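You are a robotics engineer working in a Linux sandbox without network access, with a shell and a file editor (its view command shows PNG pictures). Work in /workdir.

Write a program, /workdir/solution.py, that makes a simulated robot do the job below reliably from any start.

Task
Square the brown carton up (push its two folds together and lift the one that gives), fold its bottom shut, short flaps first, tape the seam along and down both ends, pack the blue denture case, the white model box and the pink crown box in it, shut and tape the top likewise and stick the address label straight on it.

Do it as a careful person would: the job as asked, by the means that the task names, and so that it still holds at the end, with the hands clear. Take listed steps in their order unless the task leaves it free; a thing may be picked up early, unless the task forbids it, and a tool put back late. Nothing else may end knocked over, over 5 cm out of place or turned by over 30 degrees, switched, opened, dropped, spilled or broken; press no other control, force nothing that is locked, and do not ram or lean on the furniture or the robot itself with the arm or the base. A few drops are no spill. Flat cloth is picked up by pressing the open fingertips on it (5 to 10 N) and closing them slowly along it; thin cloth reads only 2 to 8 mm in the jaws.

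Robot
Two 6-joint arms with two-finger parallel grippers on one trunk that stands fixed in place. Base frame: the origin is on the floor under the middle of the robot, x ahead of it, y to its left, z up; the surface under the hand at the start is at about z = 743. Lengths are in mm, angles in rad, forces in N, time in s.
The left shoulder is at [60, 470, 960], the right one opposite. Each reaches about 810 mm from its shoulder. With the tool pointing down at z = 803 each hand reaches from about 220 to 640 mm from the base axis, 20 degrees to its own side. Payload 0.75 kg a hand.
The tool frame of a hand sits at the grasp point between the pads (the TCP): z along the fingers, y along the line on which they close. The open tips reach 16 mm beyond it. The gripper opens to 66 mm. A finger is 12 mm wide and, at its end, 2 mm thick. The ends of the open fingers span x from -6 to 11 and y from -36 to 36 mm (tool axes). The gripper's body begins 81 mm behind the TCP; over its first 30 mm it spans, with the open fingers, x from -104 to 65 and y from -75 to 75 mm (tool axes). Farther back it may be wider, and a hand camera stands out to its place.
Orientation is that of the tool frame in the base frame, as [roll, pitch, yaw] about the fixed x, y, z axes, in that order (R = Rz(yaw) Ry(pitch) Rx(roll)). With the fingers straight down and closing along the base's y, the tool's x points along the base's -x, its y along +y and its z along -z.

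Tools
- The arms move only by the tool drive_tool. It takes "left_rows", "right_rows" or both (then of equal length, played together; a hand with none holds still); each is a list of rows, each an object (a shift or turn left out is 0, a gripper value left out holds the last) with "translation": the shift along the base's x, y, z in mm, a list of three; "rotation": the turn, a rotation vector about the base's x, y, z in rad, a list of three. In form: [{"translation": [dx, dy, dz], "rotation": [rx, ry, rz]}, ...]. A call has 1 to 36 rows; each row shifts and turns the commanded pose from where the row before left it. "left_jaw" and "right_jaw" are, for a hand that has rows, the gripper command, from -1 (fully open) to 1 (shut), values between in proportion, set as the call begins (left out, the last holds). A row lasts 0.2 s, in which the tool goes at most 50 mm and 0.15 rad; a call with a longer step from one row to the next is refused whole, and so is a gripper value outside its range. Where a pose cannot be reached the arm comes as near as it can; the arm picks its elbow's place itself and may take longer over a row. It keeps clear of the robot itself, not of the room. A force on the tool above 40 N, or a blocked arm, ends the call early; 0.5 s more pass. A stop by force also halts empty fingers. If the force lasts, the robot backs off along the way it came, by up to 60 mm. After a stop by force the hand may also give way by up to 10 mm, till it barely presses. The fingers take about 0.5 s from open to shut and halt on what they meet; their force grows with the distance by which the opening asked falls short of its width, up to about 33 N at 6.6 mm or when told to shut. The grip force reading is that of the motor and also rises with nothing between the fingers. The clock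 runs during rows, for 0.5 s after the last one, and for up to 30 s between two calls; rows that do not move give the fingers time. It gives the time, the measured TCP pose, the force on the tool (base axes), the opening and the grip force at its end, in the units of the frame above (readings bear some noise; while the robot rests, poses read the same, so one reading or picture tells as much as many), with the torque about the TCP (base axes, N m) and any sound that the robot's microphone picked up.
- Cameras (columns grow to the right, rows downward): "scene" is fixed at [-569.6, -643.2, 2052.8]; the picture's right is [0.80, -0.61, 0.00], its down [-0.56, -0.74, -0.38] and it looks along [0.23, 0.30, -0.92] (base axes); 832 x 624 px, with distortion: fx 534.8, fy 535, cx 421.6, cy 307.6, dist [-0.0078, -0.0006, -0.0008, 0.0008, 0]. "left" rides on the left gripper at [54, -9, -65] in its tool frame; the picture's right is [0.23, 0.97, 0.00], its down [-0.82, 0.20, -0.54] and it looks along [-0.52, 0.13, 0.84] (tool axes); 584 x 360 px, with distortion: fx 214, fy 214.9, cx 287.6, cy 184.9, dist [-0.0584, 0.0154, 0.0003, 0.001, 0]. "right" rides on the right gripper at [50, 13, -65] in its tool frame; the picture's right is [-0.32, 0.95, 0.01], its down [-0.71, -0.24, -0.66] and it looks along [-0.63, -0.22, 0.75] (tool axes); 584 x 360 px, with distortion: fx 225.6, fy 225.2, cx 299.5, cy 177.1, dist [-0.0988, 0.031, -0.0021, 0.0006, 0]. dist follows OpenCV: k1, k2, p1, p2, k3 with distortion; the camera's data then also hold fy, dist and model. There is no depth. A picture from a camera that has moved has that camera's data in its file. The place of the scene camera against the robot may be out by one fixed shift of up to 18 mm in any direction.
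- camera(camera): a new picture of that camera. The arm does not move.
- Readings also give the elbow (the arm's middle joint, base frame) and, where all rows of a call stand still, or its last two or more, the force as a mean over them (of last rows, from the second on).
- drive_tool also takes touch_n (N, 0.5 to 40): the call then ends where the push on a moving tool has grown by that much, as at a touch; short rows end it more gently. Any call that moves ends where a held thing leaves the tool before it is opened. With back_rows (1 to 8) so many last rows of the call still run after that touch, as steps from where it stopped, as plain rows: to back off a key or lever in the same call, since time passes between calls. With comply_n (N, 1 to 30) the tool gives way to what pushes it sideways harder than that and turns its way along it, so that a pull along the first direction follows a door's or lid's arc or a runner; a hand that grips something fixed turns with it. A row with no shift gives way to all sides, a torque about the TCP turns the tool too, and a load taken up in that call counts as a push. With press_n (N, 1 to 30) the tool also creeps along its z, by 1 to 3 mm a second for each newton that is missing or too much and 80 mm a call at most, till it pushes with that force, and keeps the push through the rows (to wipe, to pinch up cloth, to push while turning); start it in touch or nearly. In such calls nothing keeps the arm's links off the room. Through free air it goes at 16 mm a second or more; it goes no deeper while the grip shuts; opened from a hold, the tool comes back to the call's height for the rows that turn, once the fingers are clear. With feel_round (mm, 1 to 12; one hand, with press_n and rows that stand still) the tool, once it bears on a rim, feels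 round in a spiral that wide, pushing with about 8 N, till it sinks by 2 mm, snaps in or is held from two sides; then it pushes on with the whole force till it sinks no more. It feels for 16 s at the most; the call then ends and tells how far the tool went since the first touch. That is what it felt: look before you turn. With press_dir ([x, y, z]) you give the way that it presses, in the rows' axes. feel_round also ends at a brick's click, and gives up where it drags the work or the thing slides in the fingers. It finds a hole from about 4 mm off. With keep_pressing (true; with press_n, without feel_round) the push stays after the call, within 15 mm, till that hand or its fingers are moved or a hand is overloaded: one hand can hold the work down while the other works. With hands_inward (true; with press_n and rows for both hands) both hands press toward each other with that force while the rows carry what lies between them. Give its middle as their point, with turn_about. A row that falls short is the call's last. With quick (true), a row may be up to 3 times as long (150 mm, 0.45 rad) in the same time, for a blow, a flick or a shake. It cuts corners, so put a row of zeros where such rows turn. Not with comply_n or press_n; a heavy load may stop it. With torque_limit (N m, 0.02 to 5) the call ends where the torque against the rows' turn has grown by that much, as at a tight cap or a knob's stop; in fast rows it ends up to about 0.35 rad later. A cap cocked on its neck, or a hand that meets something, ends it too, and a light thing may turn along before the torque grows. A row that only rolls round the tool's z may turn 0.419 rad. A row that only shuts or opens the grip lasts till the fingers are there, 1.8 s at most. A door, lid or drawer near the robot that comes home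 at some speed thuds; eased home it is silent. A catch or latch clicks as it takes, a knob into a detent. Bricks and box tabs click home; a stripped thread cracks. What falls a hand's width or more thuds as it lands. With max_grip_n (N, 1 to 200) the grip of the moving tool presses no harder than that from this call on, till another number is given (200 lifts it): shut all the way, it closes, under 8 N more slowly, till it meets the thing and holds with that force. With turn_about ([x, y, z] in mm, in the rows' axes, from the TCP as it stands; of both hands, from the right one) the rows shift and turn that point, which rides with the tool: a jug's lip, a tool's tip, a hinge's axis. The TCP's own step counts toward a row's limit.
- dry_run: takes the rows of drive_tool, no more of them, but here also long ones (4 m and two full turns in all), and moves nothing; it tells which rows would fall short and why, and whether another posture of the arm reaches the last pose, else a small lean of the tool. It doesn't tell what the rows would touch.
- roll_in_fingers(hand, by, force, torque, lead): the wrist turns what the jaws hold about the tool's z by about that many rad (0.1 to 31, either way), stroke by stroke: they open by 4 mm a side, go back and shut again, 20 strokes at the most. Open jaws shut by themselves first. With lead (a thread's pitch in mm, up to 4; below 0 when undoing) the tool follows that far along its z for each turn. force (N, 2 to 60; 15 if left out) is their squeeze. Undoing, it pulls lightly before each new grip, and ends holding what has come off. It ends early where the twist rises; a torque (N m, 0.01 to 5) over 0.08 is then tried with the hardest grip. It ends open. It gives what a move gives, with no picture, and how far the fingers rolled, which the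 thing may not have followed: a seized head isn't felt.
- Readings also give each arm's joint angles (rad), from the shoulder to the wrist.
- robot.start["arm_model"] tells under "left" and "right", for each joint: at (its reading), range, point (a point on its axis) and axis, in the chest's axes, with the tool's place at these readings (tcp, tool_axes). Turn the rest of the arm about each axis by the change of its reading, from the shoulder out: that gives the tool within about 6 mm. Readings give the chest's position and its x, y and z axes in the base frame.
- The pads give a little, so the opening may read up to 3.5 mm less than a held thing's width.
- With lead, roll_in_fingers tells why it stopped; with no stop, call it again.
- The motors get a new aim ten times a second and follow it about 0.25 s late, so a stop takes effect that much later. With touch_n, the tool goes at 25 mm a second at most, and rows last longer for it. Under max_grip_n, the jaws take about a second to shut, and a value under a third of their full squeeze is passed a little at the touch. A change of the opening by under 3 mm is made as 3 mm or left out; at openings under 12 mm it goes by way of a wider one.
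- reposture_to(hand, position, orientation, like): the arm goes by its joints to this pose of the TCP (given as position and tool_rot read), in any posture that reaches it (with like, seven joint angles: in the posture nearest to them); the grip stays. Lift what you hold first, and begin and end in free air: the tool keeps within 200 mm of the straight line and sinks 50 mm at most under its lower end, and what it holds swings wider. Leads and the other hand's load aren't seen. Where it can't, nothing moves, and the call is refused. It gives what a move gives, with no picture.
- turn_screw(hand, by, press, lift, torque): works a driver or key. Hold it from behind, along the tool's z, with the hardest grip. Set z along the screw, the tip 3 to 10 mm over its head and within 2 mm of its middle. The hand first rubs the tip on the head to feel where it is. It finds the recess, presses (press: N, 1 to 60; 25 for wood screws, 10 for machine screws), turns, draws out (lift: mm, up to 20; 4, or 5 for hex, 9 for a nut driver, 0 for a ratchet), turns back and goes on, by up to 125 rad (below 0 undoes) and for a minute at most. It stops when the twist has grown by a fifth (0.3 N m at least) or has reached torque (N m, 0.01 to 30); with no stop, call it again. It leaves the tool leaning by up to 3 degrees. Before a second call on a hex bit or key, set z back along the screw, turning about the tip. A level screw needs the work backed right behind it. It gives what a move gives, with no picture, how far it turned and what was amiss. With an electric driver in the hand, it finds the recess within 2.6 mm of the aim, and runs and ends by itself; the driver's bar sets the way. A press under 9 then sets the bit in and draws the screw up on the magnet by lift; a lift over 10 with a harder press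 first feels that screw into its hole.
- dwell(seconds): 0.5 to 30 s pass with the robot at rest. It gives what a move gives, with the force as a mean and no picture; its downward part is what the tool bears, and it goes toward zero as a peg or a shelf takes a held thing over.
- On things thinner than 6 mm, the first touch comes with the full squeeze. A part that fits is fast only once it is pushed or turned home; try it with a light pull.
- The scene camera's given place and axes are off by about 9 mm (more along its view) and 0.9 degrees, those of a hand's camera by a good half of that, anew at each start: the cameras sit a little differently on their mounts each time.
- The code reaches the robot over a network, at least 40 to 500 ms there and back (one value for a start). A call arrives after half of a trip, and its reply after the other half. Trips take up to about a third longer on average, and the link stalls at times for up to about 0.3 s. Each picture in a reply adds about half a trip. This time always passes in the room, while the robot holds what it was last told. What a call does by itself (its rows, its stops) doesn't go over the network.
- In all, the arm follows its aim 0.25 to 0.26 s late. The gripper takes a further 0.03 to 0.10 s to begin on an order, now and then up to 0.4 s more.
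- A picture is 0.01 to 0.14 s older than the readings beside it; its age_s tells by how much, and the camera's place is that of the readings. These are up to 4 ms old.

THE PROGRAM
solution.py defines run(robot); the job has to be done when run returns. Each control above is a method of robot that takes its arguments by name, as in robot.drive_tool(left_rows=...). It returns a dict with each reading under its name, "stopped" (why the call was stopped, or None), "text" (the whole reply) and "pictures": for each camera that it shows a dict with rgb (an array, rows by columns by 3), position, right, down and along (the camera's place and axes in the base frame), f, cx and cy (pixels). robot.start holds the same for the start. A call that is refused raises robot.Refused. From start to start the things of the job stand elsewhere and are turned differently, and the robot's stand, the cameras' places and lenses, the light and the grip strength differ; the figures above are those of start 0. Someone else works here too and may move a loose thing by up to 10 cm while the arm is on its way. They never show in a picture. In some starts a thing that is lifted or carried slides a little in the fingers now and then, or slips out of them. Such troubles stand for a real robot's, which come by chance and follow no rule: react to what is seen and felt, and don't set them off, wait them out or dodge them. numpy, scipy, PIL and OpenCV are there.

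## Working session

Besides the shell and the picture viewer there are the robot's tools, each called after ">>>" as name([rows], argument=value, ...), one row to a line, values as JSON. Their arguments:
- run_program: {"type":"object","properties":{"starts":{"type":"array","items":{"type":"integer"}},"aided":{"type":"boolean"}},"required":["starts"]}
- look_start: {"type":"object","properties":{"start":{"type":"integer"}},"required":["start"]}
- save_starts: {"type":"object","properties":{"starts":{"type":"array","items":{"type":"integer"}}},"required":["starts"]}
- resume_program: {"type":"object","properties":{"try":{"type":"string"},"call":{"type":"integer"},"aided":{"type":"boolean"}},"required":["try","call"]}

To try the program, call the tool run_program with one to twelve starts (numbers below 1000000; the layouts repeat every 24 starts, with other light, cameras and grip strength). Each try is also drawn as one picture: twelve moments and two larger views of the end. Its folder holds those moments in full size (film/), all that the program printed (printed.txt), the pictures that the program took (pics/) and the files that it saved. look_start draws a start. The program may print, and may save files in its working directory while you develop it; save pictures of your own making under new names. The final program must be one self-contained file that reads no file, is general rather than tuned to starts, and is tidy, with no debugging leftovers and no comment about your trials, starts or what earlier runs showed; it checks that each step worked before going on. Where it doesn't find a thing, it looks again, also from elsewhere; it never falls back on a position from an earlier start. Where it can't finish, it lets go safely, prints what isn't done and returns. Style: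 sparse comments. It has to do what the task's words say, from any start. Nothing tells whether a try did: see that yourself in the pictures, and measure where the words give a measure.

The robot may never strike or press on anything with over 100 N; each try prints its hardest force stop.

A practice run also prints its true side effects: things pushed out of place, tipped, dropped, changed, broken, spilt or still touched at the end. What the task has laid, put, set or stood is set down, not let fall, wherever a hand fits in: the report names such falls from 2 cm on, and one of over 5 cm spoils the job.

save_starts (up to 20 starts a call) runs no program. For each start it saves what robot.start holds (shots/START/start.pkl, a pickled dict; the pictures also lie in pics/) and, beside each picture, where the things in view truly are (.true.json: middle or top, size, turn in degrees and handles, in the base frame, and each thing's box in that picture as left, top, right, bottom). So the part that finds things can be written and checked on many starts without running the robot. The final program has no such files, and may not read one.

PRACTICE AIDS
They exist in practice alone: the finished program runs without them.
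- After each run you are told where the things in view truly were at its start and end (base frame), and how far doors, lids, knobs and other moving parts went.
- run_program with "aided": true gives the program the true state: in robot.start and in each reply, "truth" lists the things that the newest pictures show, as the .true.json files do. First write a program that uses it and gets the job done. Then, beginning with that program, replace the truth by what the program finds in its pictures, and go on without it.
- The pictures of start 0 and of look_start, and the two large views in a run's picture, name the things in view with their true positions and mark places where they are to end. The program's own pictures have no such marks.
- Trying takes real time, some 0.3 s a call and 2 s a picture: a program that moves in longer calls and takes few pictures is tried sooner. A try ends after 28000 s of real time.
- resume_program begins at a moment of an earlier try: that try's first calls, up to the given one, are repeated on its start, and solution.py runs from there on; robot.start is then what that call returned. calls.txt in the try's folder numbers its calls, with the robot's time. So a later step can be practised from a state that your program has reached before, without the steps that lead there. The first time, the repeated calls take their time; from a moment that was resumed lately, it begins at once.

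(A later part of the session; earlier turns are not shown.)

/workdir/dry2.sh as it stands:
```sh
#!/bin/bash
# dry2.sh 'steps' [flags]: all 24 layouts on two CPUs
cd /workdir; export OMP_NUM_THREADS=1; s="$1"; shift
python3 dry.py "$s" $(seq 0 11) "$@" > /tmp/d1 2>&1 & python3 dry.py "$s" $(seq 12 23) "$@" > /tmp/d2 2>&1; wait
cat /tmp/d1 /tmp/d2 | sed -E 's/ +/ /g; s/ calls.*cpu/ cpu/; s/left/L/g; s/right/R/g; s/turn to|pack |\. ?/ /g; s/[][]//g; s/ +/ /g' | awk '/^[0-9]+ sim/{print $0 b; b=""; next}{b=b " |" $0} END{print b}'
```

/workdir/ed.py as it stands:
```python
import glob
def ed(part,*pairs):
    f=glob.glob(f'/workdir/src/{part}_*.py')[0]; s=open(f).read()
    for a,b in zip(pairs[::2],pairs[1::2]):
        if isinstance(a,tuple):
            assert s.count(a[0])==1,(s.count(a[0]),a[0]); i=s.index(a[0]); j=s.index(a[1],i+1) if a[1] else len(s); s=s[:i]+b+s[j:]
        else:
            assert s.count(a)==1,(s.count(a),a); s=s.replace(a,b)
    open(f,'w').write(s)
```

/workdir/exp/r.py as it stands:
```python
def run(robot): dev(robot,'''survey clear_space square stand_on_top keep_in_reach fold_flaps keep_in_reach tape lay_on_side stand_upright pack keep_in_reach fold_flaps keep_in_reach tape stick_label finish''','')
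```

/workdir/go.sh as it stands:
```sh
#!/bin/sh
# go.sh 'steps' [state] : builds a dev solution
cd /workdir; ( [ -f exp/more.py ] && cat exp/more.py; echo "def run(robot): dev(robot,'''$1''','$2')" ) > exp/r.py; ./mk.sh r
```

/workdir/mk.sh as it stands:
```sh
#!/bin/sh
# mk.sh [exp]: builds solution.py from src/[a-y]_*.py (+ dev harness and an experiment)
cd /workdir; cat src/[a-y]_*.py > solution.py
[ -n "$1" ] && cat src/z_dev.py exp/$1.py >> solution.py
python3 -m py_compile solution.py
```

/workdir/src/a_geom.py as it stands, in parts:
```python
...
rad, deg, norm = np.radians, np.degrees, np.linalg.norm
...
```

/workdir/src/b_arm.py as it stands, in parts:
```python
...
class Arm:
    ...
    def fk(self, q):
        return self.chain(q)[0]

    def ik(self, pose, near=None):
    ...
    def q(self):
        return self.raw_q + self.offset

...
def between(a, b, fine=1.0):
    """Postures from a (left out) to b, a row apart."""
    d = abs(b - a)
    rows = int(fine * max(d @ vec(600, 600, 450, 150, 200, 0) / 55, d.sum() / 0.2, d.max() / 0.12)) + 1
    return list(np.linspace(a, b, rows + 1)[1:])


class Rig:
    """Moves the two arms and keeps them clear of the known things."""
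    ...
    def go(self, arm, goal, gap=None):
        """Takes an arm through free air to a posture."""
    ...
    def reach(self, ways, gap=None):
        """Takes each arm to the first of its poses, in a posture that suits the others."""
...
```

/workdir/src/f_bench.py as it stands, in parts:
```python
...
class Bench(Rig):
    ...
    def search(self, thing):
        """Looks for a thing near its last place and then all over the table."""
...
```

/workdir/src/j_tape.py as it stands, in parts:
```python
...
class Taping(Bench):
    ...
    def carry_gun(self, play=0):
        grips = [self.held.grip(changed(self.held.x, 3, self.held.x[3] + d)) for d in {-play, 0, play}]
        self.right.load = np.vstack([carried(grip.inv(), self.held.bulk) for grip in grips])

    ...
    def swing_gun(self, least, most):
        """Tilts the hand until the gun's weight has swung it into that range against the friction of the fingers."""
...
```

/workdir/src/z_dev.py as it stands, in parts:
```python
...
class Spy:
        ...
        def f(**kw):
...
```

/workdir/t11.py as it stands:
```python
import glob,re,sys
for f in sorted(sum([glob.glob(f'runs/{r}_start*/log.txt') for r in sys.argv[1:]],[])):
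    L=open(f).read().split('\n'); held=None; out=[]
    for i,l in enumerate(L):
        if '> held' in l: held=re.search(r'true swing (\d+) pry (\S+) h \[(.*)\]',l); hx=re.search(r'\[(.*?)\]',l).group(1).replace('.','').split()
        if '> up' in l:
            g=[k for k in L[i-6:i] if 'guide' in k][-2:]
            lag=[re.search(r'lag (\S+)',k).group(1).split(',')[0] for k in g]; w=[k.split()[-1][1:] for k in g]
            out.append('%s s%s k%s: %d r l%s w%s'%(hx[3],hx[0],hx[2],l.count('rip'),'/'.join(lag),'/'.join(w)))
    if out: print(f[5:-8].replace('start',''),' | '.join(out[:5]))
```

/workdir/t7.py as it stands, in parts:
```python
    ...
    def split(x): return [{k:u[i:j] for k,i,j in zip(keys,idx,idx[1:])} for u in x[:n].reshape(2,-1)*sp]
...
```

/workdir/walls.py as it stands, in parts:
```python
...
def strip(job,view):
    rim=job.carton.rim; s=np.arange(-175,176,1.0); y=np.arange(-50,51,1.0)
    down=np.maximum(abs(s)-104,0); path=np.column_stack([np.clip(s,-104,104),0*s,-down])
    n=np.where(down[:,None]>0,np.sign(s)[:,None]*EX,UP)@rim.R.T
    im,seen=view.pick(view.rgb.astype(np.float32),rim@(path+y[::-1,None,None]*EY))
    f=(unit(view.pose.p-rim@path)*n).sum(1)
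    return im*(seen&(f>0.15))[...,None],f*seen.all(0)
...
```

```bash
cd /workdir && cat >> dry_more.py <<'E'
_ro=Rig.route
def ro(s,a,g):
    c=_ro(s,a,g)
    if '-r' in sys.argv and 'lay_gun' in [f.name for f in traceback.extract_stack()]: print('   route',[deg(q).round().astype(int).tolist() for q in c],'maxtilt',round(max(deg(np.arccos(-a.fk(q).R[2,2])) for p,r in zip(c,c[1:]) for q in between(p,r))))
    return c
Rig.route=ro
E
export OMP_NUM_THREADS=1; python3 dry.py "clear_space square stand_on_top keep_in_reach fold_flaps keep_in_reach tape" 0 6 20 23 10 -v -r | grep -E "route|lay|slant|range|held|sim" | cut -c1-170
```

```text
range 1 112 37
held [ -3.   1.   0. 140.   0.   0.] 1 
held [ -3.   1.   0. 125.   0.   0.] 1 
range -1 126 25
held [ -3.   1.   0. 125.   0.   0.] 1 
held [ -3.   1.   0. 132.   0.   0.] 1 
held [ -3.   1.   0. 132.   0.   0.] 1 
held [ -3.   1.   0. 145.   0.   0.] 1 
lay 23 [59, 75, 40]
   route [[45, -25, 99, -30, 56, 58], [-13, -11, 122, -115, -31, 100]] maxtilt 84
   route [[-13, -11, 122, -115, -31, 100], [-10, 1, 123, -62, -32, 50]] maxtilt 75
slant 9 fr 17
0 sim 460s calls 192 pics 41 cpu 5.2
pack relay blue  left 10 [290.  80.] 9
pack relay white right 33 [490.   5.] -13
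range 1 112 35
held [ -3.   1.   0. 141.   0.   0.] 1 
held [ -3.   1.   0. 125.   0.   0.] 1 
range -1 126 24
held [ -3.   1.   0. 125.   0.   0.] 1 
held [ -3.   1.   0. 132.   0.   0.] 1 
held [ -3.   1.   0. 132.   0.   0.] 1 
held [ -3.   1.   0. 145.   0.   0.] 1 
lay 22 [59, 75, 40]
   route [[48, -24, 99, -29, 55, 57], [-27, -16, 128, -116, -25, 104]] maxtilt 83
   route [[-27, -16, 128, -116, -25, 104], [-24, -4, 129, -52, -29, 42]] maxtilt 75
slant 10 fr 17
6 sim 556s calls 232 pics 51 cpu 7.5
range 1 112 32
held [ -3.   1.   0. 141.   0.   0.] 1 
held [ -3.   1.   0. 125.   0.   0.] 1 
range -1 126 36
held [ -3.   1.   0. 125.   0.   0.] 1 
held [ -3.   1.   0. 132.   0.   0.] 1 
held [ -3.   1.   0. 132.   0.   0.] 1 
held [ -3.   1.   0. 145.   0.   0.] 1 
lay 22 [59, 75, 40]
   route [[40, -25, 99, -22, 52, 49], [-9, -11, 123, -116, -25, 103]] maxtilt 82
   route [[-9, -11, 123, -116, -25, 103], [-6, 1, 123, -54, -29, 44]] maxtilt 75
slant 10 fr 17
20 sim 471s calls 197 pics 43 cpu 3.7
range 1 112 36
held [ -3.   1.   0. 132.   0.   0.] 1 
range -1 126 15
held [ -3.   1.   0. 132.   0.   0.] 1 
held [ -3.   1.   0. 132.   0.   0.] 1 
held [ -3.   1.   0. 138.   0.   0.] 1 
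lay 16 [52, 68, 40]
   route [[38, -17, 89, -13, 58, 42], [13, -14, 94, 21, 58, -22], [-11, 5, 100, 55, 59, -85]] maxtilt 52
   route [[-11, 5, 100, 55, 59, -85], [-7, 12, 103, 80, 53, -105]] maxtilt 68
slant 20 fr 24
23 sim 428s calls 181 pics 39 cpu 4.1
range 1 112 40
held [ -3.   1.   0. 137.   0.   0.] 1 
range -1 128 7
held [ -3.   1.   0. 137.   0.   0.] 1 
held [ -3.   1.   0. 137.   0.   0.] 1 
lay 24 [51, 67, 40]
   route [[41, -14, 88, -15, 59, 45], [25, -19, 101, 11, 44, -1], [9, -6, 114, 36, 28, -47]] maxtilt 55
   route [[9, -6, 114, 36, 28, -47], [11, 3, 115, 101, 18, -110]] maxtilt 67
slant 20 fr 24
10 sim 423s calls 178 pics 37 cpu 3.3
```

```bash
cd /workdir && cat > e1.py <<'E'
from ed import ed
ed('j',"right, friction, way = self.right, 17, 0\n","right, friction, way, inset = self.right, 17, 0, min((most - least) / 2, 6)\n",
"short = (least + most) / 2 - self.held.x[3]","short = np.clip(self.held.x[3], least + inset, most - inset) - self.held.x[3]",
"""        for play, part in ((12, way[:1]), (0, way[1:])):
            self.carry_gun(play)
            self.reach({right: part})
""","""        self.carry_gun(12)
        self.go(right, min(right.ik(way[0]), key=lambda q: abs(q[3])))
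        self.carry_gun()
        self.reach({right: way[1:]})
""","self.swing_gun(132, 158)","self.swing_gun(130, 158)")
E
python3 e1.py; export OMP_NUM_THREADS=1; ./dry2.sh "clear_space square stand_on_top keep_in_reach fold_flaps keep_in_reach tape" -v > /tmp/o.txt; python3 - <<'E'
import re
for l in open('/tmp/o.txt'):
    p=l.strip().split('|'); print(p[0][:3],'|'.join(x.strip() for x in p[1:] if re.search('range -1|^ ?lay|slant|trouble|FAIL|slide|Error|arms|room',x))[:260])
E
```

```text
0 s range -1 126 25|lay 25 46, 62, 10|slant 17 fr 17
1 s range -1 126 7|lay 23 52, 68, 40|slant 14 fr 15
2 s range -1 128 6|lay 22 51, 75, 40|slant 24 fr 24
3 s range -1 128 8|lay 17 46, 78, 40|slant 24 fr 24
4 s range -1 128 8|lay 23 51, 67, 40|slant 20 fr 24
5 s range -1 132 9|lay 24 51, 75, 40|slant 22 fr 22
6 s range -1 126 24|lay 23 46, 62, 10|slant 17 fr 17
7 s range -1 126 19|lay 13 45, 61, 0|slant 17 fr 17
8 s range -1 126 8|lay 13 52, 68, 30|slant 20 fr 24
9 s range -1 126 11|lay 22 51, 67, 40|slant 20 fr 24
10  range -1 128 7|lay 24 51, 67, 40|slant 20 fr 24
11  range -1 126 21|lay 7 46, 62, 0|slant 20 fr 24
12  range -1 126 33|lay 20 46, 78, 30|slant 17 fr 17
13  range -1 128 7|lay 23 46, 62, 20|slant 20 fr 24
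14  range -1 130 9|lay 23 51, 75, 40|slant 24 fr 24
15  range -1 128 7|lay 24 51, 67, 40|slant 20 fr 24
16  range -1 128 6|lay 22 48, 72, 40|slant 24 fr 24
17  range -1 126 23|lay 24 52, 68, 40|slant 15 fr 15
18  range -1 128 6|lay 23 52, 76, 40|slant 24 fr 24
19  range -1 126 15|lay 24 50, 66, 40|slant 20 fr 24
20  range -1 126 36|lay 24 46, 62, 10|slant 17 fr 17
21  range -1 126 8|lay 19 50, 66, 40|slant 20 fr 24
22  range -1 128 9|lay 24 48, 72, 40|slant 24 fr 24
23  range -1 126 15|lay 24 46, 62, 40|slant 20 fr 24
 
```

```bash
cd /workdir; ./go.sh "$(cat ALL) finish"
```

```text
(no output)
```

>>> run_program(starts=[33,46,47,28,34,50,55,61,63,65,56,69], aided=true)

```text
start 33: the program ran to its end; ended at 3031 s after 1502 calls; force stops 0; side effects: none; picture: runs/083_start33/film.png
truly, at the start (base frame, mm): brown carton middle [402.0, -114.0, 751.0], turned -24.0 degrees; blue denture case middle [553.0, 39.0, 770.0], turned -166.0 degrees; brown carton inside top [386.0, -150.0, 823.0], turned -24.0 degrees; white model box middle [387.0, 162.0, 773.0], turned 4.0 degrees; pink crown box middle [563.0, 177.0, 762.0], turned 41.0 degrees; address label middle [669.0, 135.0, 825.0], turned -97.0 degrees; brown carton left bottom flap middle [343.0, -173.0, 758.0], turned to 0.0 degrees (shut 90.0, open 0.0); brown carton left top flap middle [406.0, -31.0, 758.0], turned to 0.0 degrees (shut 90.0, open 0.0); brown carton left wall middle [374.0, -102.0, 758.0], turned to 2.0 degrees (shut 90.0, open 0.0); brown carton front bottom flap middle [369.0, -189.0, 751.0], turned to 0.0 degrees (shut 90.0, open 0.0); brown carton front top flap middle [435.0, -40.0, 751.0], turned to 0.0 degrees (shut 90.0, open 0.0); new pink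 lower denture middle [565.0, 329.0, 759.0], turned -122.0 degrees; brown carton back bottom flap middle [496.0, -246.0, 760.0], turned to 0.0 degrees (shut 90.0, open 0.0); brown carton back wall middle [529.0, -171.0, 760.0], turned to 178.0 degrees (shut 90.0, open 0.0); brass thumb nut middle [599.0, 418.0, 863.0], turned -157.0 degrees; brown carton back top flap middle [563.0, -97.0, 760.0], turned to 0.0 degrees (shut 90.0, open 0.0)
truly, at the end (base frame, mm): brown carton middle [451.0, -122.0, 797.0], turned -88.0 degrees; address label middle [669.0, 135.0, 825.0], turned -97.0 degrees; brown carton right top flap middle [381.0, -191.0, 839.0], turned to 90.0 degrees (shut 90.0, open 0.0); brown carton left top flap middle [378.0, -59.0, 839.0], turned to 90.0 degrees (shut 90.0, open 0.0); brown carton right wall middle [382.0, -227.0, 797.0], turned to 89.2 degrees (shut 90.0, open 0.0); brown carton left wall middle [376.0, -23.0, 797.0], turned to 89.2 degrees (shut 90.0, open 0.0); brown carton back top flap middle [343.0, -127.0, 843.0], turned to 90.3 degrees (shut 90.0, open 0.0); blue felt cone middle [304.0, -529.0, 767.0], turned 99.0 degrees; red tape gun middle [493.0, -384.0, 779.0], turned 26.0 degrees; white felt cone middle [230.0, -523.0, 775.0], turned 98.0 degrees; black brush wheel middle [367.0, -532.0, 756.0], turned 89.0 degrees; brown carton front top flap middle [415.0, -123.0, 843.0], turned to 90.1 degrees (shut 90.0, open 0.0); brown carton back wall middle [307.0, -128.0, 797.0], turned to 90.8 degrees (shut 90.0, open 0.0); grey felt cone middle [254.0, -582.0, 771.0], turned 80.0 degrees; yellow mop wheel middle [322.0, -584.0, 756.0], turned 80.0 degrees; new pink lower denture middle [565.0, 329.0, 759.0], turned -122.0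 degrees
truly, parts that move: brown carton left bottom flap turns from 90 (shut) to 0 (open) degrees: 0 at the start, 0 to 100.8 on the way, 89.7 at the end; brown carton left top flap turns from 90 (shut) to 0 (open) degrees: 0 at the start, 0 to 107.3 on the way, 90 at the end; brown carton left wall turns from 90 (shut) to 0 (open) degrees: 2 at the start, 2 to 135 on the way, 89.2 at the end; brown carton front bottom flap turns from 90 (shut) to 0 (open) degrees: 0 at the start, 0 to 90.3 on the way, 90 at the end; brown carton front top flap turns from 90 (shut) to 0 (open) degrees: 0 at the start, -1.5 to 90.3 on the way, 90.1 at the end; brown carton back bottom flap turns from 90 (shut) to 0 (open) degrees: 0 at the start, 0 to 90.3 on the way, 90 at the end; brown carton back wall turns from 90 (shut) to 0 (open) degrees: 178 at the start, 45 to 178 on the way, 90.8 at the end; brown carton back top flap turns from 90 (shut) to 0 (open) degrees: 0 at the start, -1.3 to 90.4 on the way, 90.3 at the end
1502 FAILED tape the tape does not cover the seam ['tape:1952']

start 46: the program ran to its end; ended at 1532 s after 780 calls; force stops 0; side effects: none; picture: runs/083_start46/film.png
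truly, at the start (base frame, mm): brown carton middle [425.0, 26.0, 732.0], turned -72.0 degrees; blue denture case middle [333.0, 254.0, 749.0], turned -98.0 degrees; brown carton inside top [387.0, 14.0, 804.0], turned -72.0 degrees; white model box middle [421.0, 238.0, 752.0], turned 172.0 degrees; pink crown box middle [562.0, 271.0, 742.0], turned 80.0 degrees; address label middle [691.0, 229.0, 805.0], turned -100.0 degrees; brown carton left bottom flap middle [342.0, 31.0, 738.0], turned to 0.0 degrees (shut 90.0, open 0.0); brown carton front bottom flap middle [347.0, 1.0, 732.0], turned to 0.0 degrees (shut 90.0, open 0.0); brown carton back bottom flap middle [391.0, -132.0, 741.0], turned to 0.0 degrees (shut 90.0, open 0.0); brown carton left wall middle [415.0, 55.0, 738.0], turned to 2.0 degrees (shut 90.0, open 0.0); brown carton back wall middle [468.0, -107.0, 741.0], turned to 178.0 degrees (shut 90.0, open 0.0); brown carton left top flap middle [489.0, 79.0, 738.0], turned to 0.0 degrees (shut 90.0, open 0.0); brown carton front top flap middle [502.0, 51.0, 732.0], turned to 0.0 degrees (shut 90.0, open 0.0); brass thumb nut middle [565.0, 537.0, 856.0], turned -107.0 degrees; new pink lower denture middle [504.0, 436.0, 741.0], turned -91.0 degrees; brown carton back top flap middle [545.0, -82.0, 741.0], turned to 0.0 degrees (shut 90.0, open 0.0)
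truly, at the end (base frame, mm): brown carton middle [420.0, -168.0, 876.0], turned -133.0 degrees; blue denture case middle [333.0, 254.0, 749.0], turned -98.0 degrees; white model box middle [421.0, 238.0, 752.0], turned 172.0 degrees; pink crown box middle [562.0, 271.0, 742.0], turned 80.0 degrees; address label middle [691.0, 229.0, 805.0], turned -100.0 degrees; brown carton front top flap middle [361.0, -112.0, 875.0], turned to 0.4 degrees (shut 90.0, open 0.0); brown carton left top flap middle [433.0, -40.0, 804.0], turned to 0.0 degrees (shut 90.0, open 0.0); brown carton front bottom flap middle [453.0, -199.0, 840.0], turned to 90.3 degrees (shut 90.0, open 0.0); brown carton right wall middle [350.0, -242.0, 804.0], turned to 89.8 degrees (shut 90.0, open 0.0); brown carton left wall middle [490.0, -93.0, 804.0], turned to 89.8 degrees (shut 90.0, open 0.0); brown carton right bottom flap middle [405.0, -244.0, 804.0], turned to 89.9 degrees (shut 90.0, open 0.0); brown carton right top flap middle [294.0, -189.0, 804.0], turned to -0.0 degrees (shut 90.0, open 0.0); brown carton left bottom flap middle [496.0, -148.0, 804.0], turned to 89.9 degrees (shut 90.0, open 0.0); red tape gun middle [435.0, -293.0, 759.0], turned 16.0 degrees; brown carton back bottom flap middle [453.0, -199.0, 768.0], turned to 90.3 degrees (shut 90.0, open 0.0); brown carton back top flap middle [360.0, -112.0, 733.0], turned to 1.3 degrees (shut 90.0, open 0.0)
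truly, parts that move: brown carton left bottom flap turns from 90 (shut) to 0 (open) degrees: 0 at the start, 0 to 119.2 on the way, 89.9 at the end; brown carton front bottom flap turns from 90 (shut) to 0 (open) degrees: 0 at the start, -0.3 to 90.4 on the way, 90.3 at the end; brown carton back bottom flap turns from 90 (shut) to 0 (open) degrees: 0 at the start, 0 to 90.3 on the way, 90.3 at the end; brown carton left wall turns from 90 (shut) to 0 (open) degrees: 2 at the start, 2 to 135 on the way, 89.8 at the end; brown carton back wall turns from 90 (shut) to 0 (open) degrees: 178 at the start, 45 to 178 on the way, 90.2 at the end; brown carton left top flap turns from 90 (shut) to 0 (open) degrees: 0 at the start, 0 to 0 on the way, 0 at the end; brown carton front top flap turns from 90 (shut) to 0 (open) degrees: 0 at the start, -0.7 to 1.6 on the way, 0.4 at the end; brown carton back top flap turns from 90 (shut) to 0 (open) degrees: 0 at the start, -2.2 to 1.9 on the way, 1.3 at the end
780 FAILED tape the carton is not to be seen ['tape:1947', 'bare_spots:1908', 'locate_carton:1305', 'locate:1274']

start 47: the program ran to its end; ended at 3018 s after 1515 calls; force stops 0; side effects: none; picture: runs/083_start47/film.png
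truly, at the start (base frame, mm): brown carton middle [443.0, -69.0, 736.0], turned -93.0 degrees; blue denture case middle [424.0, 167.0, 755.0], turned 91.0 degrees; brown carton inside top [403.0, -67.0, 808.0], turned -93.0 degrees; white model box middle [335.0, 161.0, 757.0], turned -89.0 degrees; pink crown box middle [551.0, 152.0, 747.0], turned -74.0 degrees; address label middle [633.0, 154.0, 810.0], turned -87.0 degrees; new pink lower denture middle [464.0, 368.0, 744.0], turned -130.0 degrees; brown carton left bottom flap middle [367.0, -34.0, 743.0], turned to 0.0 degrees (shut 90.0, open 0.0); brown carton front bottom flap middle [362.0, -64.0, 736.0], turned to 0.0 degrees (shut 90.0, open 0.0); brown carton left wall middle [445.0, -39.0, 743.0], turned to 2.0 degrees (shut 90.0, open 0.0); brown carton back bottom flap middle [354.0, -204.0, 745.0], turned to 0.0 degrees (shut 90.0, open 0.0); brass thumb nut middle [536.0, 462.0, 849.0], turned -86.0 degrees; label feeder middle [659.0, 155.0, 772.0], turned -87.0 degrees; brown carton left top flap middle [522.0, -43.0, 743.0], turned to 0.0 degrees (shut 90.0, open 0.0); brown carton back wall middle [435.0, -209.0, 745.0], turned to 178.0 degrees (shut 90.0, open 0.0); blue upper cast middle [479.0, 507.0, 827.0], turned -86.0 degrees
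truly, at the end (base frame, mm): brown carton middle [466.0, -125.0, 782.0], turned -92.0 degrees; address label middle [633.0, 154.0, 810.0], turned -87.0 degrees; brown carton right top flap middle [391.0, -189.0, 824.0], turned to 90.0 degrees (shut 90.0, open 0.0); brown carton left top flap middle [398.0, -57.0, 824.0], turned to 90.0 degrees (shut 90.0, open 0.0); brown carton left wall middle [398.0, -21.0, 782.0], turned to 89.0 degrees (shut 90.0, open 0.0); brown carton right wall middle [390.0, -225.0, 782.0], turned to 89.0 degrees (shut 90.0, open 0.0); blue felt cone middle [405.0, -466.0, 750.0], turned 149.0 degrees; brown carton back top flap middle [358.0, -123.0, 828.0], turned to 90.3 degrees (shut 90.0, open 0.0); brown carton front top flap middle [430.0, -124.0, 828.0], turned to 90.2 degrees (shut 90.0, open 0.0); white felt cone middle [435.0, -533.0, 758.0], turned 151.0 degrees; brown carton back wall middle [322.0, -121.0, 782.0], turned to 91.0 degrees (shut 90.0, open 0.0); black brush wheel middle [494.0, -514.0, 740.0], turned 110.0 degrees; new pink lower denture middle [464.0, 368.0, 744.0], turned -130.0 degrees; label feeder middle [659.0, 155.0, 772.0], turned -87.0 degrees; red tape gun middle [583.0, -442.0, 767.0], turned 42.0 degrees; grey felt cone middle [481.0, -614.0, 754.0], turned 77.0 degrees
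truly, parts that move: brown carton left bottom flap turns from 90 (shut) to 0 (open) degrees: 0 at the start, 0 to 101.6 on the way, 89.7 at the end; brown carton front bottom flap turns from 90 (shut) to 0 (open) degrees: 0 at the start, 0 to 90.3 on the way, 90 at the end; brown carton left wall turns from 90 (shut) to 0 (open) degrees: 2 at the start, 2 to 135 on the way, 89 at the end; brown carton back bottom flap turns from 90 (shut) to 0 (open) degrees: 0 at the start, 0 to 90.4 on the way, 90 at the end; brown carton left top flap turns from 90 (shut) to 0 (open) degrees: 0 at the start, 0 to 103 on the way, 90 at the end; brown carton back wall turns from 90 (shut) to 0 (open) degrees: 178 at the start, 45 to 178 on the way, 91 at the end; brown carton front top flap turns from 90 (shut) to 0 (open) degrees: 0 at the start, -1.2 to 90.4 on the way, 90.2 at the end; brown carton back top flap turns from 90 (shut) to 0 (open) degrees: 0 at the start, -1.5 to 90.4 on the way, 90.3 at the end
1515 FAILED tape the tape does not cover the seam ['tape:1952']

start 28: the program ran to its end; ended at 2056 s after 971 calls; force stops 0; side effects: none; picture: runs/083_start28/film.png
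truly, at the start (base frame, mm): brown carton middle [492.0, -49.0, 743.0], turned -86.0 degrees; blue denture case middle [521.0, 254.0, 760.0], turned -46.0 degrees; brown carton inside top [452.0, -52.0, 815.0], turned -86.0 degrees; white model box middle [466.0, 149.0, 764.0], turned 103.0 degrees; pink crown box middle [558.0, 80.0, 754.0], turned -131.0 degrees; address label middle [661.0, 187.0, 817.0], turned -86.0 degrees; brown carton left bottom flap middle [412.0, -25.0, 750.0], turned to 0.0 degrees (shut 90.0, open 0.0); brown carton front bottom flap middle [410.0, -55.0, 743.0], turned to 0.0 degrees (shut 90.0, open 0.0); brown carton back bottom flap middle [420.0, -194.0, 752.0], turned to 0.0 degrees (shut 90.0, open 0.0); brown carton left wall middle [490.0, -19.0, 750.0], turned to 2.0 degrees (shut 90.0, open 0.0); brown carton right bottom flap middle [426.0, -224.0, 746.0], turned to -0.0 degrees (shut 90.0, open 0.0); new pink lower denture middle [516.0, 360.0, 752.0], turned -41.0 degrees; brown carton back wall middle [501.0, -189.0, 752.0], turned to 178.0 degrees (shut 90.0, open 0.0); brown carton right wall middle [503.0, -219.0, 746.0], turned to 2.0 degrees (shut 90.0, open 0.0); blue upper cast middle [526.0, 508.0, 841.0], turned -40.0 degrees; brown carton left top flap middle [567.0, -14.0, 750.0], turned to 0.0 degrees (shut 90.0, open 0.0)
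truly, at the end (base frame, mm): brown carton middle [511.0, -105.0, 789.0], turned -80.0 degrees; address label middle [460.0, -115.0, 836.0], turned -170.0 degrees; brass thumb nut middle [524.0, 586.0, 865.0], turned -40.0 degrees; blue upper cast middle [526.0, 508.0, 841.0], turned -40.0 degrees; white felt cone middle [398.0, -549.0, 765.0], turned 38.0 degrees; articulator top plate middle [541.0, 525.0, 861.0], turned -40.0 degrees; blue felt cone middle [417.0, -496.0, 758.0], turned 94.0 degrees; pink upper denture middle [523.0, 503.0, 814.0], turned -40.0 degrees; cracked brown lower denture middle [523.0, 503.0, 794.0], turned -40.0 degrees; grey felt cone middle [417.0, -614.0, 762.0], turned 104.0 degrees; brass thumb nut middle [605.0, 518.0, 865.0], turned -40.0 degrees; articulator frame middle [534.0, 517.0, 806.0], turned -40.0 degrees; yellow mop wheel middle [475.0, -603.0, 747.0], turned 66.0 degrees; black brush wheel middle [522.0, -540.0, 747.0], turned 49.0 degrees; new pink lower denture middle [516.0, 360.0, 752.0], turned -41.0 degrees; brown carton right top flap middle [451.0, -183.0, 831.0], turned to 90.0 degrees (shut 90.0, open 0.0)
truly, parts that move: brown carton left bottom flap turns from 90 (shut) to 0 (open) degrees: 0 at the start, 0 to 101.4 on the way, 89.7 at the end; brown carton front bottom flap turns from 90 (shut) to 0 (open) degrees: 0 at the start, 0 to 90.3 on the way, 90 at the end; brown carton back bottom flap turns from 90 (shut) to 0 (open) degrees: 0 at the start, 0 to 90.3 on the way, 90 at the end; brown carton left wall turns from 90 (shut) to 0 (open) degrees: 2 at the start, 2 to 135 on the way, 89.4 at the end; brown carton right bottom flap turns from 90 (shut) to 0 (open) degrees: -0 at the start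, -0 to 104.5 on the way, 89.7 at the end; brown carton back wall turns from 90 (shut) to 0 (open) degrees: 178 at the start, 45 to 178 on the way, 90.6 at the end; brown carton right wall turns from 90 (shut) to 0 (open) degrees: 2 at the start, 2 to 135 on the way, 89.4 at the end; brown carton left top flap turns from 90 (shut) to 0 (open) degrees: 0 at the start, 0 to 101.9 on the way, 90 at the end

start 34: the program ran to its end; ended at 1719 s after 928 calls; force stops 0; side effects: none; picture: runs/083_start34/film.png
truly, at the start (base frame, mm): brown carton middle [435.0, 3.0, 732.0], turned -58.0 degrees; blue denture case middle [470.0, 315.0, 748.0], turned 81.0 degrees; brown carton inside top [401.0, -18.0, 804.0], turned -58.0 degrees; white model box middle [346.0, 183.0, 752.0], turned 146.0 degrees; pink crown box middle [483.0, 221.0, 742.0], turned 80.0 degrees; address label middle [595.0, 197.0, 805.0], turned -59.0 degrees; brown carton left bottom flap middle [353.0, -12.0, 738.0], turned to 0.0 degrees (shut 90.0, open 0.0); brown carton front bottom flap middle [365.0, -40.0, 732.0], turned to 0.0 degrees (shut 90.0, open 0.0); brown carton left wall middle [419.0, 29.0, 738.0], turned to 2.0 degrees (shut 90.0, open 0.0); brown carton back bottom flap middle [439.0, -159.0, 741.0], turned to 0.0 degrees (shut 90.0, open 0.0); new pink lower denture middle [409.0, 446.0, 740.0], turned -110.0 degrees; brown carton back wall middle [508.0, -116.0, 741.0], turned to 178.0 degrees (shut 90.0, open 0.0); brown carton left top flap middle [484.0, 70.0, 738.0], turned to 0.0 degrees (shut 90.0, open 0.0); brown carton front top flap middle [504.0, 46.0, 732.0], turned to 0.0 degrees (shut 90.0, open 0.0); label feeder middle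 [618.0, 210.0, 768.0], turned -59.0 degrees; brass thumb nut middle [484.0, 576.0, 852.0], turned -63.0 degrees
truly, at the end (base frame, mm): brown carton middle [464.0, -124.0, 778.0], turned -88.0 degrees; address label middle [412.0, -128.0, 825.0], turned -179.0 degrees; blue upper cast middle [409.0, 597.0, 828.0], turned -63.0 degrees; brass thumb nut middle [484.0, 576.0, 852.0], turned -63.0 degrees; articulator top plate middle [429.0, 607.0, 848.0], turned -63.0 degrees; pink upper denture middle [404.0, 594.0, 801.0], turned -63.0 degrees; brass thumb nut middle [436.0, 669.0, 852.0], turned -63.0 degrees; cracked brown lower denture middle [404.0, 594.0, 782.0], turned -63.0 degrees; grey felt cone middle [393.0, -523.0, 751.0], turned 108.0 degrees; blue felt cone middle [385.0, -443.0, 747.0], turned 122.0 degrees; white felt cone middle [418.0, -478.0, 755.0], turned 99.0 degrees; new pink lower denture middle [409.0, 446.0, 740.0], turned -110.0 degrees; articulator frame middle [420.0, 602.0, 793.0], turned -63.0 degrees; yellow mop wheel middle [463.0, -510.0, 736.0], turned 100.0 degrees; black brush wheel middle [500.0, -417.0, 736.0], turned 69.0 degrees; brown carton right top flap middle [394.0, -193.0, 819.0], turned to 90.0 degrees (shut 90.0, open 0.0)
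truly, parts that move: brown carton left bottom flap turns from 90 (shut) to 0 (open) degrees: 0 at the start, 0 to 101.2 on the way, 89.7 at the end; brown carton front bottom flap turns from 90 (shut) to 0 (open) degrees: 0 at the start, -0.6 to 90.3 on the way, 90 at the end; brown carton left wall turns from 90 (shut) to 0 (open) degrees: 2 at the start, 2 to 135 on the way, 89.5 at the end; brown carton back bottom flap turns from 90 (shut) to 0 (open) degrees: 0 at the start, -0.6 to 90.4 on the way, 90 at the end; brown carton back wall turns from 90 (shut) to 0 (open) degrees: 178 at the start, 45 to 178 on the way, 90.5 at the end; brown carton left top flap turns from 90 (shut) to 0 (open) degrees: 0 at the start, 0 to 105 on the way, 90 at the end; brown carton front top flap turns from 90 (shut) to 0 (open) degrees: 0 at the start, -0.4 to 90.3 on the way, 90.3 at the end; brown carton back top flap turns from 90 (shut) to 0 (open) degrees: 0 at the start, -2.1 to 90.3 on the way, 90.3 at the end

start 50: the program ran to its end; ended at 2310 s after 1094 calls; force stops 0; side effects: none; picture: runs/083_start50/film.png
truly, at the start (base frame, mm): brown carton middle [392.0, 21.0, 734.0], turned -68.0 degrees; blue denture case middle [333.0, 179.0, 753.0], turned -154.0 degrees; brown carton inside top [355.0, 6.0, 806.0], turned -68.0 degrees; white model box middle [402.0, 317.0, 754.0], turned 158.0 degrees; pink crown box middle [442.0, 241.0, 744.0], turned 8.0 degrees; address label middle [517.0, 247.0, 807.0], turned -84.0 degrees; brass thumb nut middle [447.0, 530.0, 849.0], turned -109.0 degrees; brown carton left bottom flap middle [309.0, 19.0, 740.0], turned to 0.0 degrees (shut 90.0, open 0.0); brown carton front bottom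 flap middle [317.0, -10.0, 734.0], turned to 0.0 degrees (shut 90.0, open 0.0); new pink lower denture middle [398.0, 425.0, 742.0], turned -61.0 degrees; brown carton back bottom flap middle [370.0, -139.0, 743.0], turned to 0.0 degrees (shut 90.0, open 0.0); label feeder middle [543.0, 250.0, 770.0], turned -84.0 degrees; brown carton left wall middle [381.0, 49.0, 740.0], turned to 2.0 degrees (shut 90.0, open 0.0); articulator top plate middle [431.0, 588.0, 844.0], turned -109.0 degrees; brown carton right bottom flap middle [385.0, -166.0, 736.0], turned to -0.0 degrees (shut 90.0, open 0.0); brown carton back wall middle [445.0, -108.0, 743.0], turned to 178.0 degrees (shut 90.0, open 0.0)
truly, at the end (base frame, mm): brown carton middle [469.0, -140.0, 780.0], turned -92.0 degrees; address label middle [419.0, -141.0, 827.0], turned 178.0 degrees; brass thumb nut middle [447.0, 530.0, 849.0], turned -109.0 degrees; articulator top plate middle [431.0, 588.0, 844.0], turned -109.0 degrees; blue upper cast middle [411.0, 596.0, 826.0], turned -109.0 degrees; pink upper denture middle [406.0, 597.0, 800.0], turned -109.0 degrees; brass thumb nut middle [479.0, 625.0, 849.0], turned -109.0 degrees; cracked brown lower denture middle [406.0, 597.0, 782.0], turned -109.0 degrees; white felt cone middle [390.0, -539.0, 756.0], turned 62.0 degrees; new pink lower denture middle [398.0, 425.0, 742.0], turned -61.0 degrees; blue felt cone middle [401.0, -398.0, 748.0], turned 97.0 degrees; grey felt cone middle [402.0, -598.0, 752.0], turned 86.0 degrees; black brush wheel middle [430.0, -470.0, 738.0], turned 118.0 degrees; articulator frame middle [422.0, 592.0, 793.0], turned -109.0 degrees; brown carton right top flap middle [395.0, -205.0, 821.0], turned to 89.9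 degrees (shut 90.0, open 0.0); brown carton right wall middle [394.0, -241.0, 780.0], turned to 89.2 degrees (shut 90.0, open 0.0)
truly, parts that move: brown carton left bottom flap turns from 90 (shut) to 0 (open) degrees: 0 at the start, 0 to 102 on the way, 89.7 at the end; brown carton front bottom flap turns from 90 (shut) to 0 (open) degrees: 0 at the start, 0 to 90.3 on the way, 90 at the end; brown carton back bottom flap turns from 90 (shut) to 0 (open) degrees: 0 at the start, 0 to 90.3 on the way, 90 at the end; brown carton left wall turns from 90 (shut) to 0 (open) degrees: 2 at the start, 2 to 135 on the way, 89.2 at the end; brown carton right bottom flap turns from 90 (shut) to 0 (open) degrees: -0 at the start, -0 to 105 on the way, 89.7 at the end; brown carton back wall turns from 90 (shut) to 0 (open) degrees: 178 at the start, 45 to 178 on the way, 90.8 at the end; brown carton left top flap turns from 90 (shut) to 0 (open) degrees: 0 at the start, 0 to 102.5 on the way, 89.9 at the end; brown carton front top flap turns from 90 (shut) to 0 (open) degrees: 0 at the start, -1.9 to 90.3 on the way, 90.3 at the end

start 55: the program ran to its end; ended at 1821 s after 935 calls; force stops 0; side effects: none; picture: runs/083_start55/film.png
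truly, at the start (base frame, mm): brown carton middle [402.0, -115.0, 735.0], turned -105.0 degrees; blue denture case middle [335.0, 83.0, 753.0], turned 64.0 degrees; brown carton inside top [364.0, -105.0, 806.0], turned -105.0 degrees; white model box middle [427.0, 72.0, 755.0], turned -81.0 degrees; pink crown box middle [499.0, 16.0, 745.0], turned 44.0 degrees; address label middle [605.0, 56.0, 808.0], turned -91.0 degrees; brown carton back wall middle [365.0, -250.0, 743.0], turned to 178.0 degrees (shut 90.0, open 0.0); brown carton back bottom flap middle [286.0, -229.0, 743.0], turned to 0.0 degrees (shut 90.0, open 0.0); brown carton back top flap middle [443.0, -272.0, 743.0], turned to 0.0 degrees (shut 90.0, open 0.0); brown carton front bottom flap middle [324.0, -94.0, 735.0], turned to 0.0 degrees (shut 90.0, open 0.0); brown carton left wall middle [410.0, -86.0, 741.0], turned to 2.0 degrees (shut 90.0, open 0.0); brown carton left bottom flap middle [335.0, -66.0, 741.0], turned to 0.0 degrees (shut 90.0, open 0.0); brown carton front top flap middle [480.0, -137.0, 735.0], turned to 0.0 degrees (shut 90.0, open 0.0); brown carton left top flap middle [485.0, -107.0, 741.0], turned to 0.0 degrees (shut 90.0, open 0.0); red tape gun middle [354.0, -439.0, 762.0], turned -27.0 degrees; blue felt cone middle [220.0, -461.0, 749.0], turned 78.0 degrees
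truly, at the end (base frame, mm): brown carton middle [444.0, -122.0, 780.0], turned -89.0 degrees; address label middle [394.0, -124.0, 828.0], turned -179.0 degrees; red tape gun middle [355.0, -438.0, 762.0], turned -26.0 degrees; blue felt cone middle [220.0, -461.0, 749.0], turned 78.0 degrees; black brush wheel middle [292.0, -543.0, 739.0], turned 94.0 degrees; white felt cone middle [206.0, -588.0, 757.0], turned 57.0 degrees; yellow mop wheel middle [265.0, -627.0, 739.0], turned 76.0 degrees; grey felt cone middle [161.0, -619.0, 753.0], turned 84.0 degrees; brown carton right top flap middle [373.0, -190.0, 822.0], turned to 89.9 degrees (shut 90.0, open 0.0); brown carton right wall middle [374.0, -226.0, 780.0], turned to 89.7 degrees (shut 90.0, open 0.0); brass thumb nut middle [606.0, 359.0, 857.0], turned -157.0 degrees; white felt wheel middle [481.0, -602.0, 739.0], turned 80.0 degrees; blue upper cast middle [633.0, 434.0, 833.0], turned -157.0 degrees; articulator top plate middle [642.0, 412.0, 852.0], turned -157.0 degrees; pink upper denture middle [630.0, 439.0, 805.0], turned -157.0 degrees; brown carton back top flap middle [336.0, -125.0, 826.0], turned to 90.2 degrees (shut 90.0, open 0.0)
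truly, parts that move: brown carton back wall turns from 90 (shut) to 0 (open) degrees: 178 at the start, 45 to 178 on the way, 90.3 at the end; brown carton back bottom flap turns from 90 (shut) to 0 (open) degrees: 0 at the start, -0.4 to 90.3 on the way, 90 at the end; brown carton back top flap turns from 90 (shut) to 0 (open) degrees: 0 at the start, -1.5 to 90.3 on the way, 90.2 at the end; brown carton front bottom flap turns from 90 (shut) to 0 (open) degrees: 0 at the start, 0 to 90.3 on the way, 90 at the end; brown carton left wall turns from 90 (shut) to 0 (open) degrees: 2 at the start, 2 to 135 on the way, 89.7 at the end; brown carton left bottom flap turns from 90 (shut) to 0 (open) degrees: 0 at the start, 0 to 111.4 on the way, 89.7 at the end; brown carton front top flap turns from 90 (shut) to 0 (open) degrees: 0 at the start, -1 to 90.4 on the way, 90.3 at the end; brown carton left top flap turns from 90 (shut) to 0 (open) degrees: 0 at the start, 0 to 103.4 on the way, 89.9 at the end

start 61: the program ran to its end; ended at 1706 s after 804 calls; force stops 0; side effects: none; picture: runs/083_start61/film.png
truly, at the start (base frame, mm): brown carton middle [396.0, -99.0, 744.0], turned -95.0 degrees; blue denture case middle [324.0, 156.0, 762.0], turned -49.0 degrees; brown carton inside top [356.0, -96.0, 816.0], turned -95.0 degrees; white model box middle [588.0, -5.0, 764.0], turned 161.0 degrees; pink crown box middle [394.0, 100.0, 754.0], turned 79.0 degrees; address label middle [599.0, 110.0, 818.0], turned -95.0 degrees; brown carton front bottom flap middle [315.0, -93.0, 744.0], turned to 0.0 degrees (shut 90.0, open 0.0); brown carton back bottom flap middle [303.0, -232.0, 753.0], turned to 0.0 degrees (shut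 90.0, open 0.0); brown carton left bottom flap middle [321.0, -63.0, 751.0], turned to 0.0 degrees (shut 90.0, open 0.0); brown carton back wall middle [385.0, -239.0, 753.0], turned to 178.0 degrees (shut 90.0, open 0.0); brown carton left wall middle [398.0, -69.0, 751.0], turned to 2.0 degrees (shut 90.0, open 0.0); brown carton left top flap middle [476.0, -76.0, 751.0], turned to 0.0 degrees (shut 90.0, open 0.0); brown carton front top flap middle [477.0, -106.0, 744.0], turned to 0.0 degrees (shut 90.0, open 0.0); brown carton back top flap middle [466.0, -245.0, 753.0], turned to 0.0 degrees (shut 90.0, open 0.0); new pink lower denture middle [464.0, 309.0, 753.0], turned -82.0 degrees; label feeder middle [625.0, 108.0, 780.0], turned -95.0 degrees
truly, at the end (base frame, mm): brown carton middle [431.0, -149.0, 790.0], turned -70.0 degrees; blue denture case middle [294.0, 31.0, 762.0], turned -80.0 degrees; white model box middle [588.0, -5.0, 764.0], turned 161.0 degrees; pink crown box middle [394.0, 100.0, 754.0], turned 79.0 degrees; address label middle [599.0, 110.0, 818.0], turned -95.0 degrees; brown carton back top flap middle [297.0, -199.0, 871.0], turned to 1.3 degrees (shut 90.0, open 0.0); brown carton right top flap middle [399.0, -270.0, 867.0], turned to 0.0 degrees (shut 90.0, open 0.0); brown carton left top flap middle [328.0, -79.0, 867.0], turned to 0.0 degrees (shut 90.0, open 0.0); brown carton front top flap middle [431.0, -149.0, 871.0], turned to 0.3 degrees (shut 90.0, open 0.0); brown carton back wall middle [296.0, -199.0, 790.0], turned to 90.3 degrees (shut 90.0, open 0.0); brown carton left wall middle [328.0, -79.0, 790.0], turned to 89.7 degrees (shut 90.0, open 0.0); brown carton right wall middle [399.0, -270.0, 790.0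], turned to 89.7 degrees (shut 90.0, open 0.0); brown carton right bottom flap middle [386.0, -236.0, 748.0], turned to 89.9 degrees (shut 90.0, open 0.0); brown carton left bottom flap middle [341.0, -112.0, 748.0], turned to 89.9 degrees (shut 90.0, open 0.0); brown carton front bottom flap middle [397.0, -162.0, 744.0], turned to 90.2 degrees (shut 90.0, open 0.0); red tape gun middle [401.0, -447.0, 771.0], turned -21.0 degrees
truly, parts that move: brown carton front bottom flap turns from 90 (shut) to 0 (open) degrees: 0 at the start, -0.7 to 90.3 on the way, 90.2 at the end; brown carton back bottom flap turns from 90 (shut) to 0 (open) degrees: 0 at the start, -1 to 90.3 on the way, 90.2 at the end; brown carton left bottom flap turns from 90 (shut) to 0 (open) degrees: 0 at the start, 0 to 104.4 on the way, 89.9 at the end; brown carton back wall turns from 90 (shut) to 0 (open) degrees: 178 at the start, 45 to 178 on the way, 90.3 at the end; brown carton left wall turns from 90 (shut) to 0 (open) degrees: 2 at the start, 2 to 135 on the way, 89.7 at the end; brown carton left top flap turns from 90 (shut) to 0 (open) degrees: 0 at the start, 0 to 0 on the way, 0 at the end; brown carton front top flap turns from 90 (shut) to 0 (open) degrees: 0 at the start, -1.3 to 2.4 on the way, 0.3 at the end; brown carton back top flap turns from 90 (shut) to 0 (open) degrees: 0 at the start, -2 to 3 on the way, 1.3 at the end
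804 FAILED pack the boxes do not get into the carton ['pack:2181']

start 63: the program ran to its end; ended at 2581 s after 1169 calls; force stops 0; side effects: none; picture: runs/083_start63/film.png
truly, at the start (base frame, mm): brown carton middle [373.0, 12.0, 732.0], turned -69.0 degrees; blue denture case middle [344.0, 216.0, 749.0], turned -64.0 degrees; brown carton inside top [336.0, -3.0, 804.0], turned -69.0 degrees; white model box middle [245.0, 269.0, 753.0], turned 13.0 degrees; pink crown box middle [466.0, 278.0, 743.0], turned -89.0 degrees; address label middle [588.0, 300.0, 805.0], turned -80.0 degrees; brown carton left bottom flap middle [290.0, 12.0, 738.0], turned to 0.0 degrees (shut 90.0, open 0.0); brown carton front bottom flap middle [297.0, -18.0, 732.0], turned to 0.0 degrees (shut 90.0, open 0.0); brown carton left wall middle [362.0, 40.0, 738.0], turned to 2.0 degrees (shut 90.0, open 0.0); brown carton back bottom flap middle [347.0, -148.0, 741.0], turned to 0.0 degrees (shut 90.0, open 0.0); new pink lower denture middle [378.0, 449.0, 740.0], turned -129.0 degrees; brown carton left top flap middle [434.0, 68.0, 738.0], turned to 0.0 degrees (shut 90.0, open 0.0); brown carton front top flap middle [448.0, 41.0, 732.0], turned to 0.0 degrees (shut 90.0, open 0.0); brown carton back wall middle [423.0, -119.0, 741.0], turned to 178.0 degrees (shut 90.0, open 0.0); brass thumb nut middle [425.0, 576.0, 843.0], turned -84.0 degrees; brown carton right bottom flap middle [362.0, -175.0, 734.0], turned to -0.0 degrees (shut 90.0, open 0.0)
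truly, at the end (base frame, mm): brown carton middle [465.0, -101.0, 778.0], turned -91.0 degrees; address label middle [415.0, -102.0, 825.0], turned 178.0 degrees; brass thumb nut middle [425.0, 576.0, 843.0], turned -84.0 degrees; articulator top plate middle [388.0, 621.0, 839.0], turned -84.0 degrees; blue upper cast middle [367.0, 619.0, 821.0], turned -84.0 degrees; pink upper denture middle [362.0, 618.0, 796.0], turned -84.0 degrees; white felt cone middle [371.0, -464.0, 755.0], turned 141.0 degrees; cracked brown lower denture middle [362.0, 618.0, 778.0], turned -84.0 degrees; new pink lower denture middle [378.0, 449.0, 740.0], turned -129.0 degrees; grey felt cone middle [404.0, -566.0, 751.0], turned 118.0 degrees; blue felt cone middle [429.0, -423.0, 747.0], turned 143.0 degrees; articulator frame middle [378.0, 620.0, 789.0], turned -84.0 degrees; black brush wheel middle [486.0, -414.0, 736.0], turned 98.0 degrees; yellow mop wheel middle [524.0, -492.0, 736.0], turned 98.0 degrees; brown carton right top flap middle [392.0, -166.0, 819.0], turned to 89.9 degrees (shut 90.0, open 0.0); brown carton right wall middle [391.0, -202.0, 778.0], turned to 89.4 degrees (shut 90.0, open 0.0)
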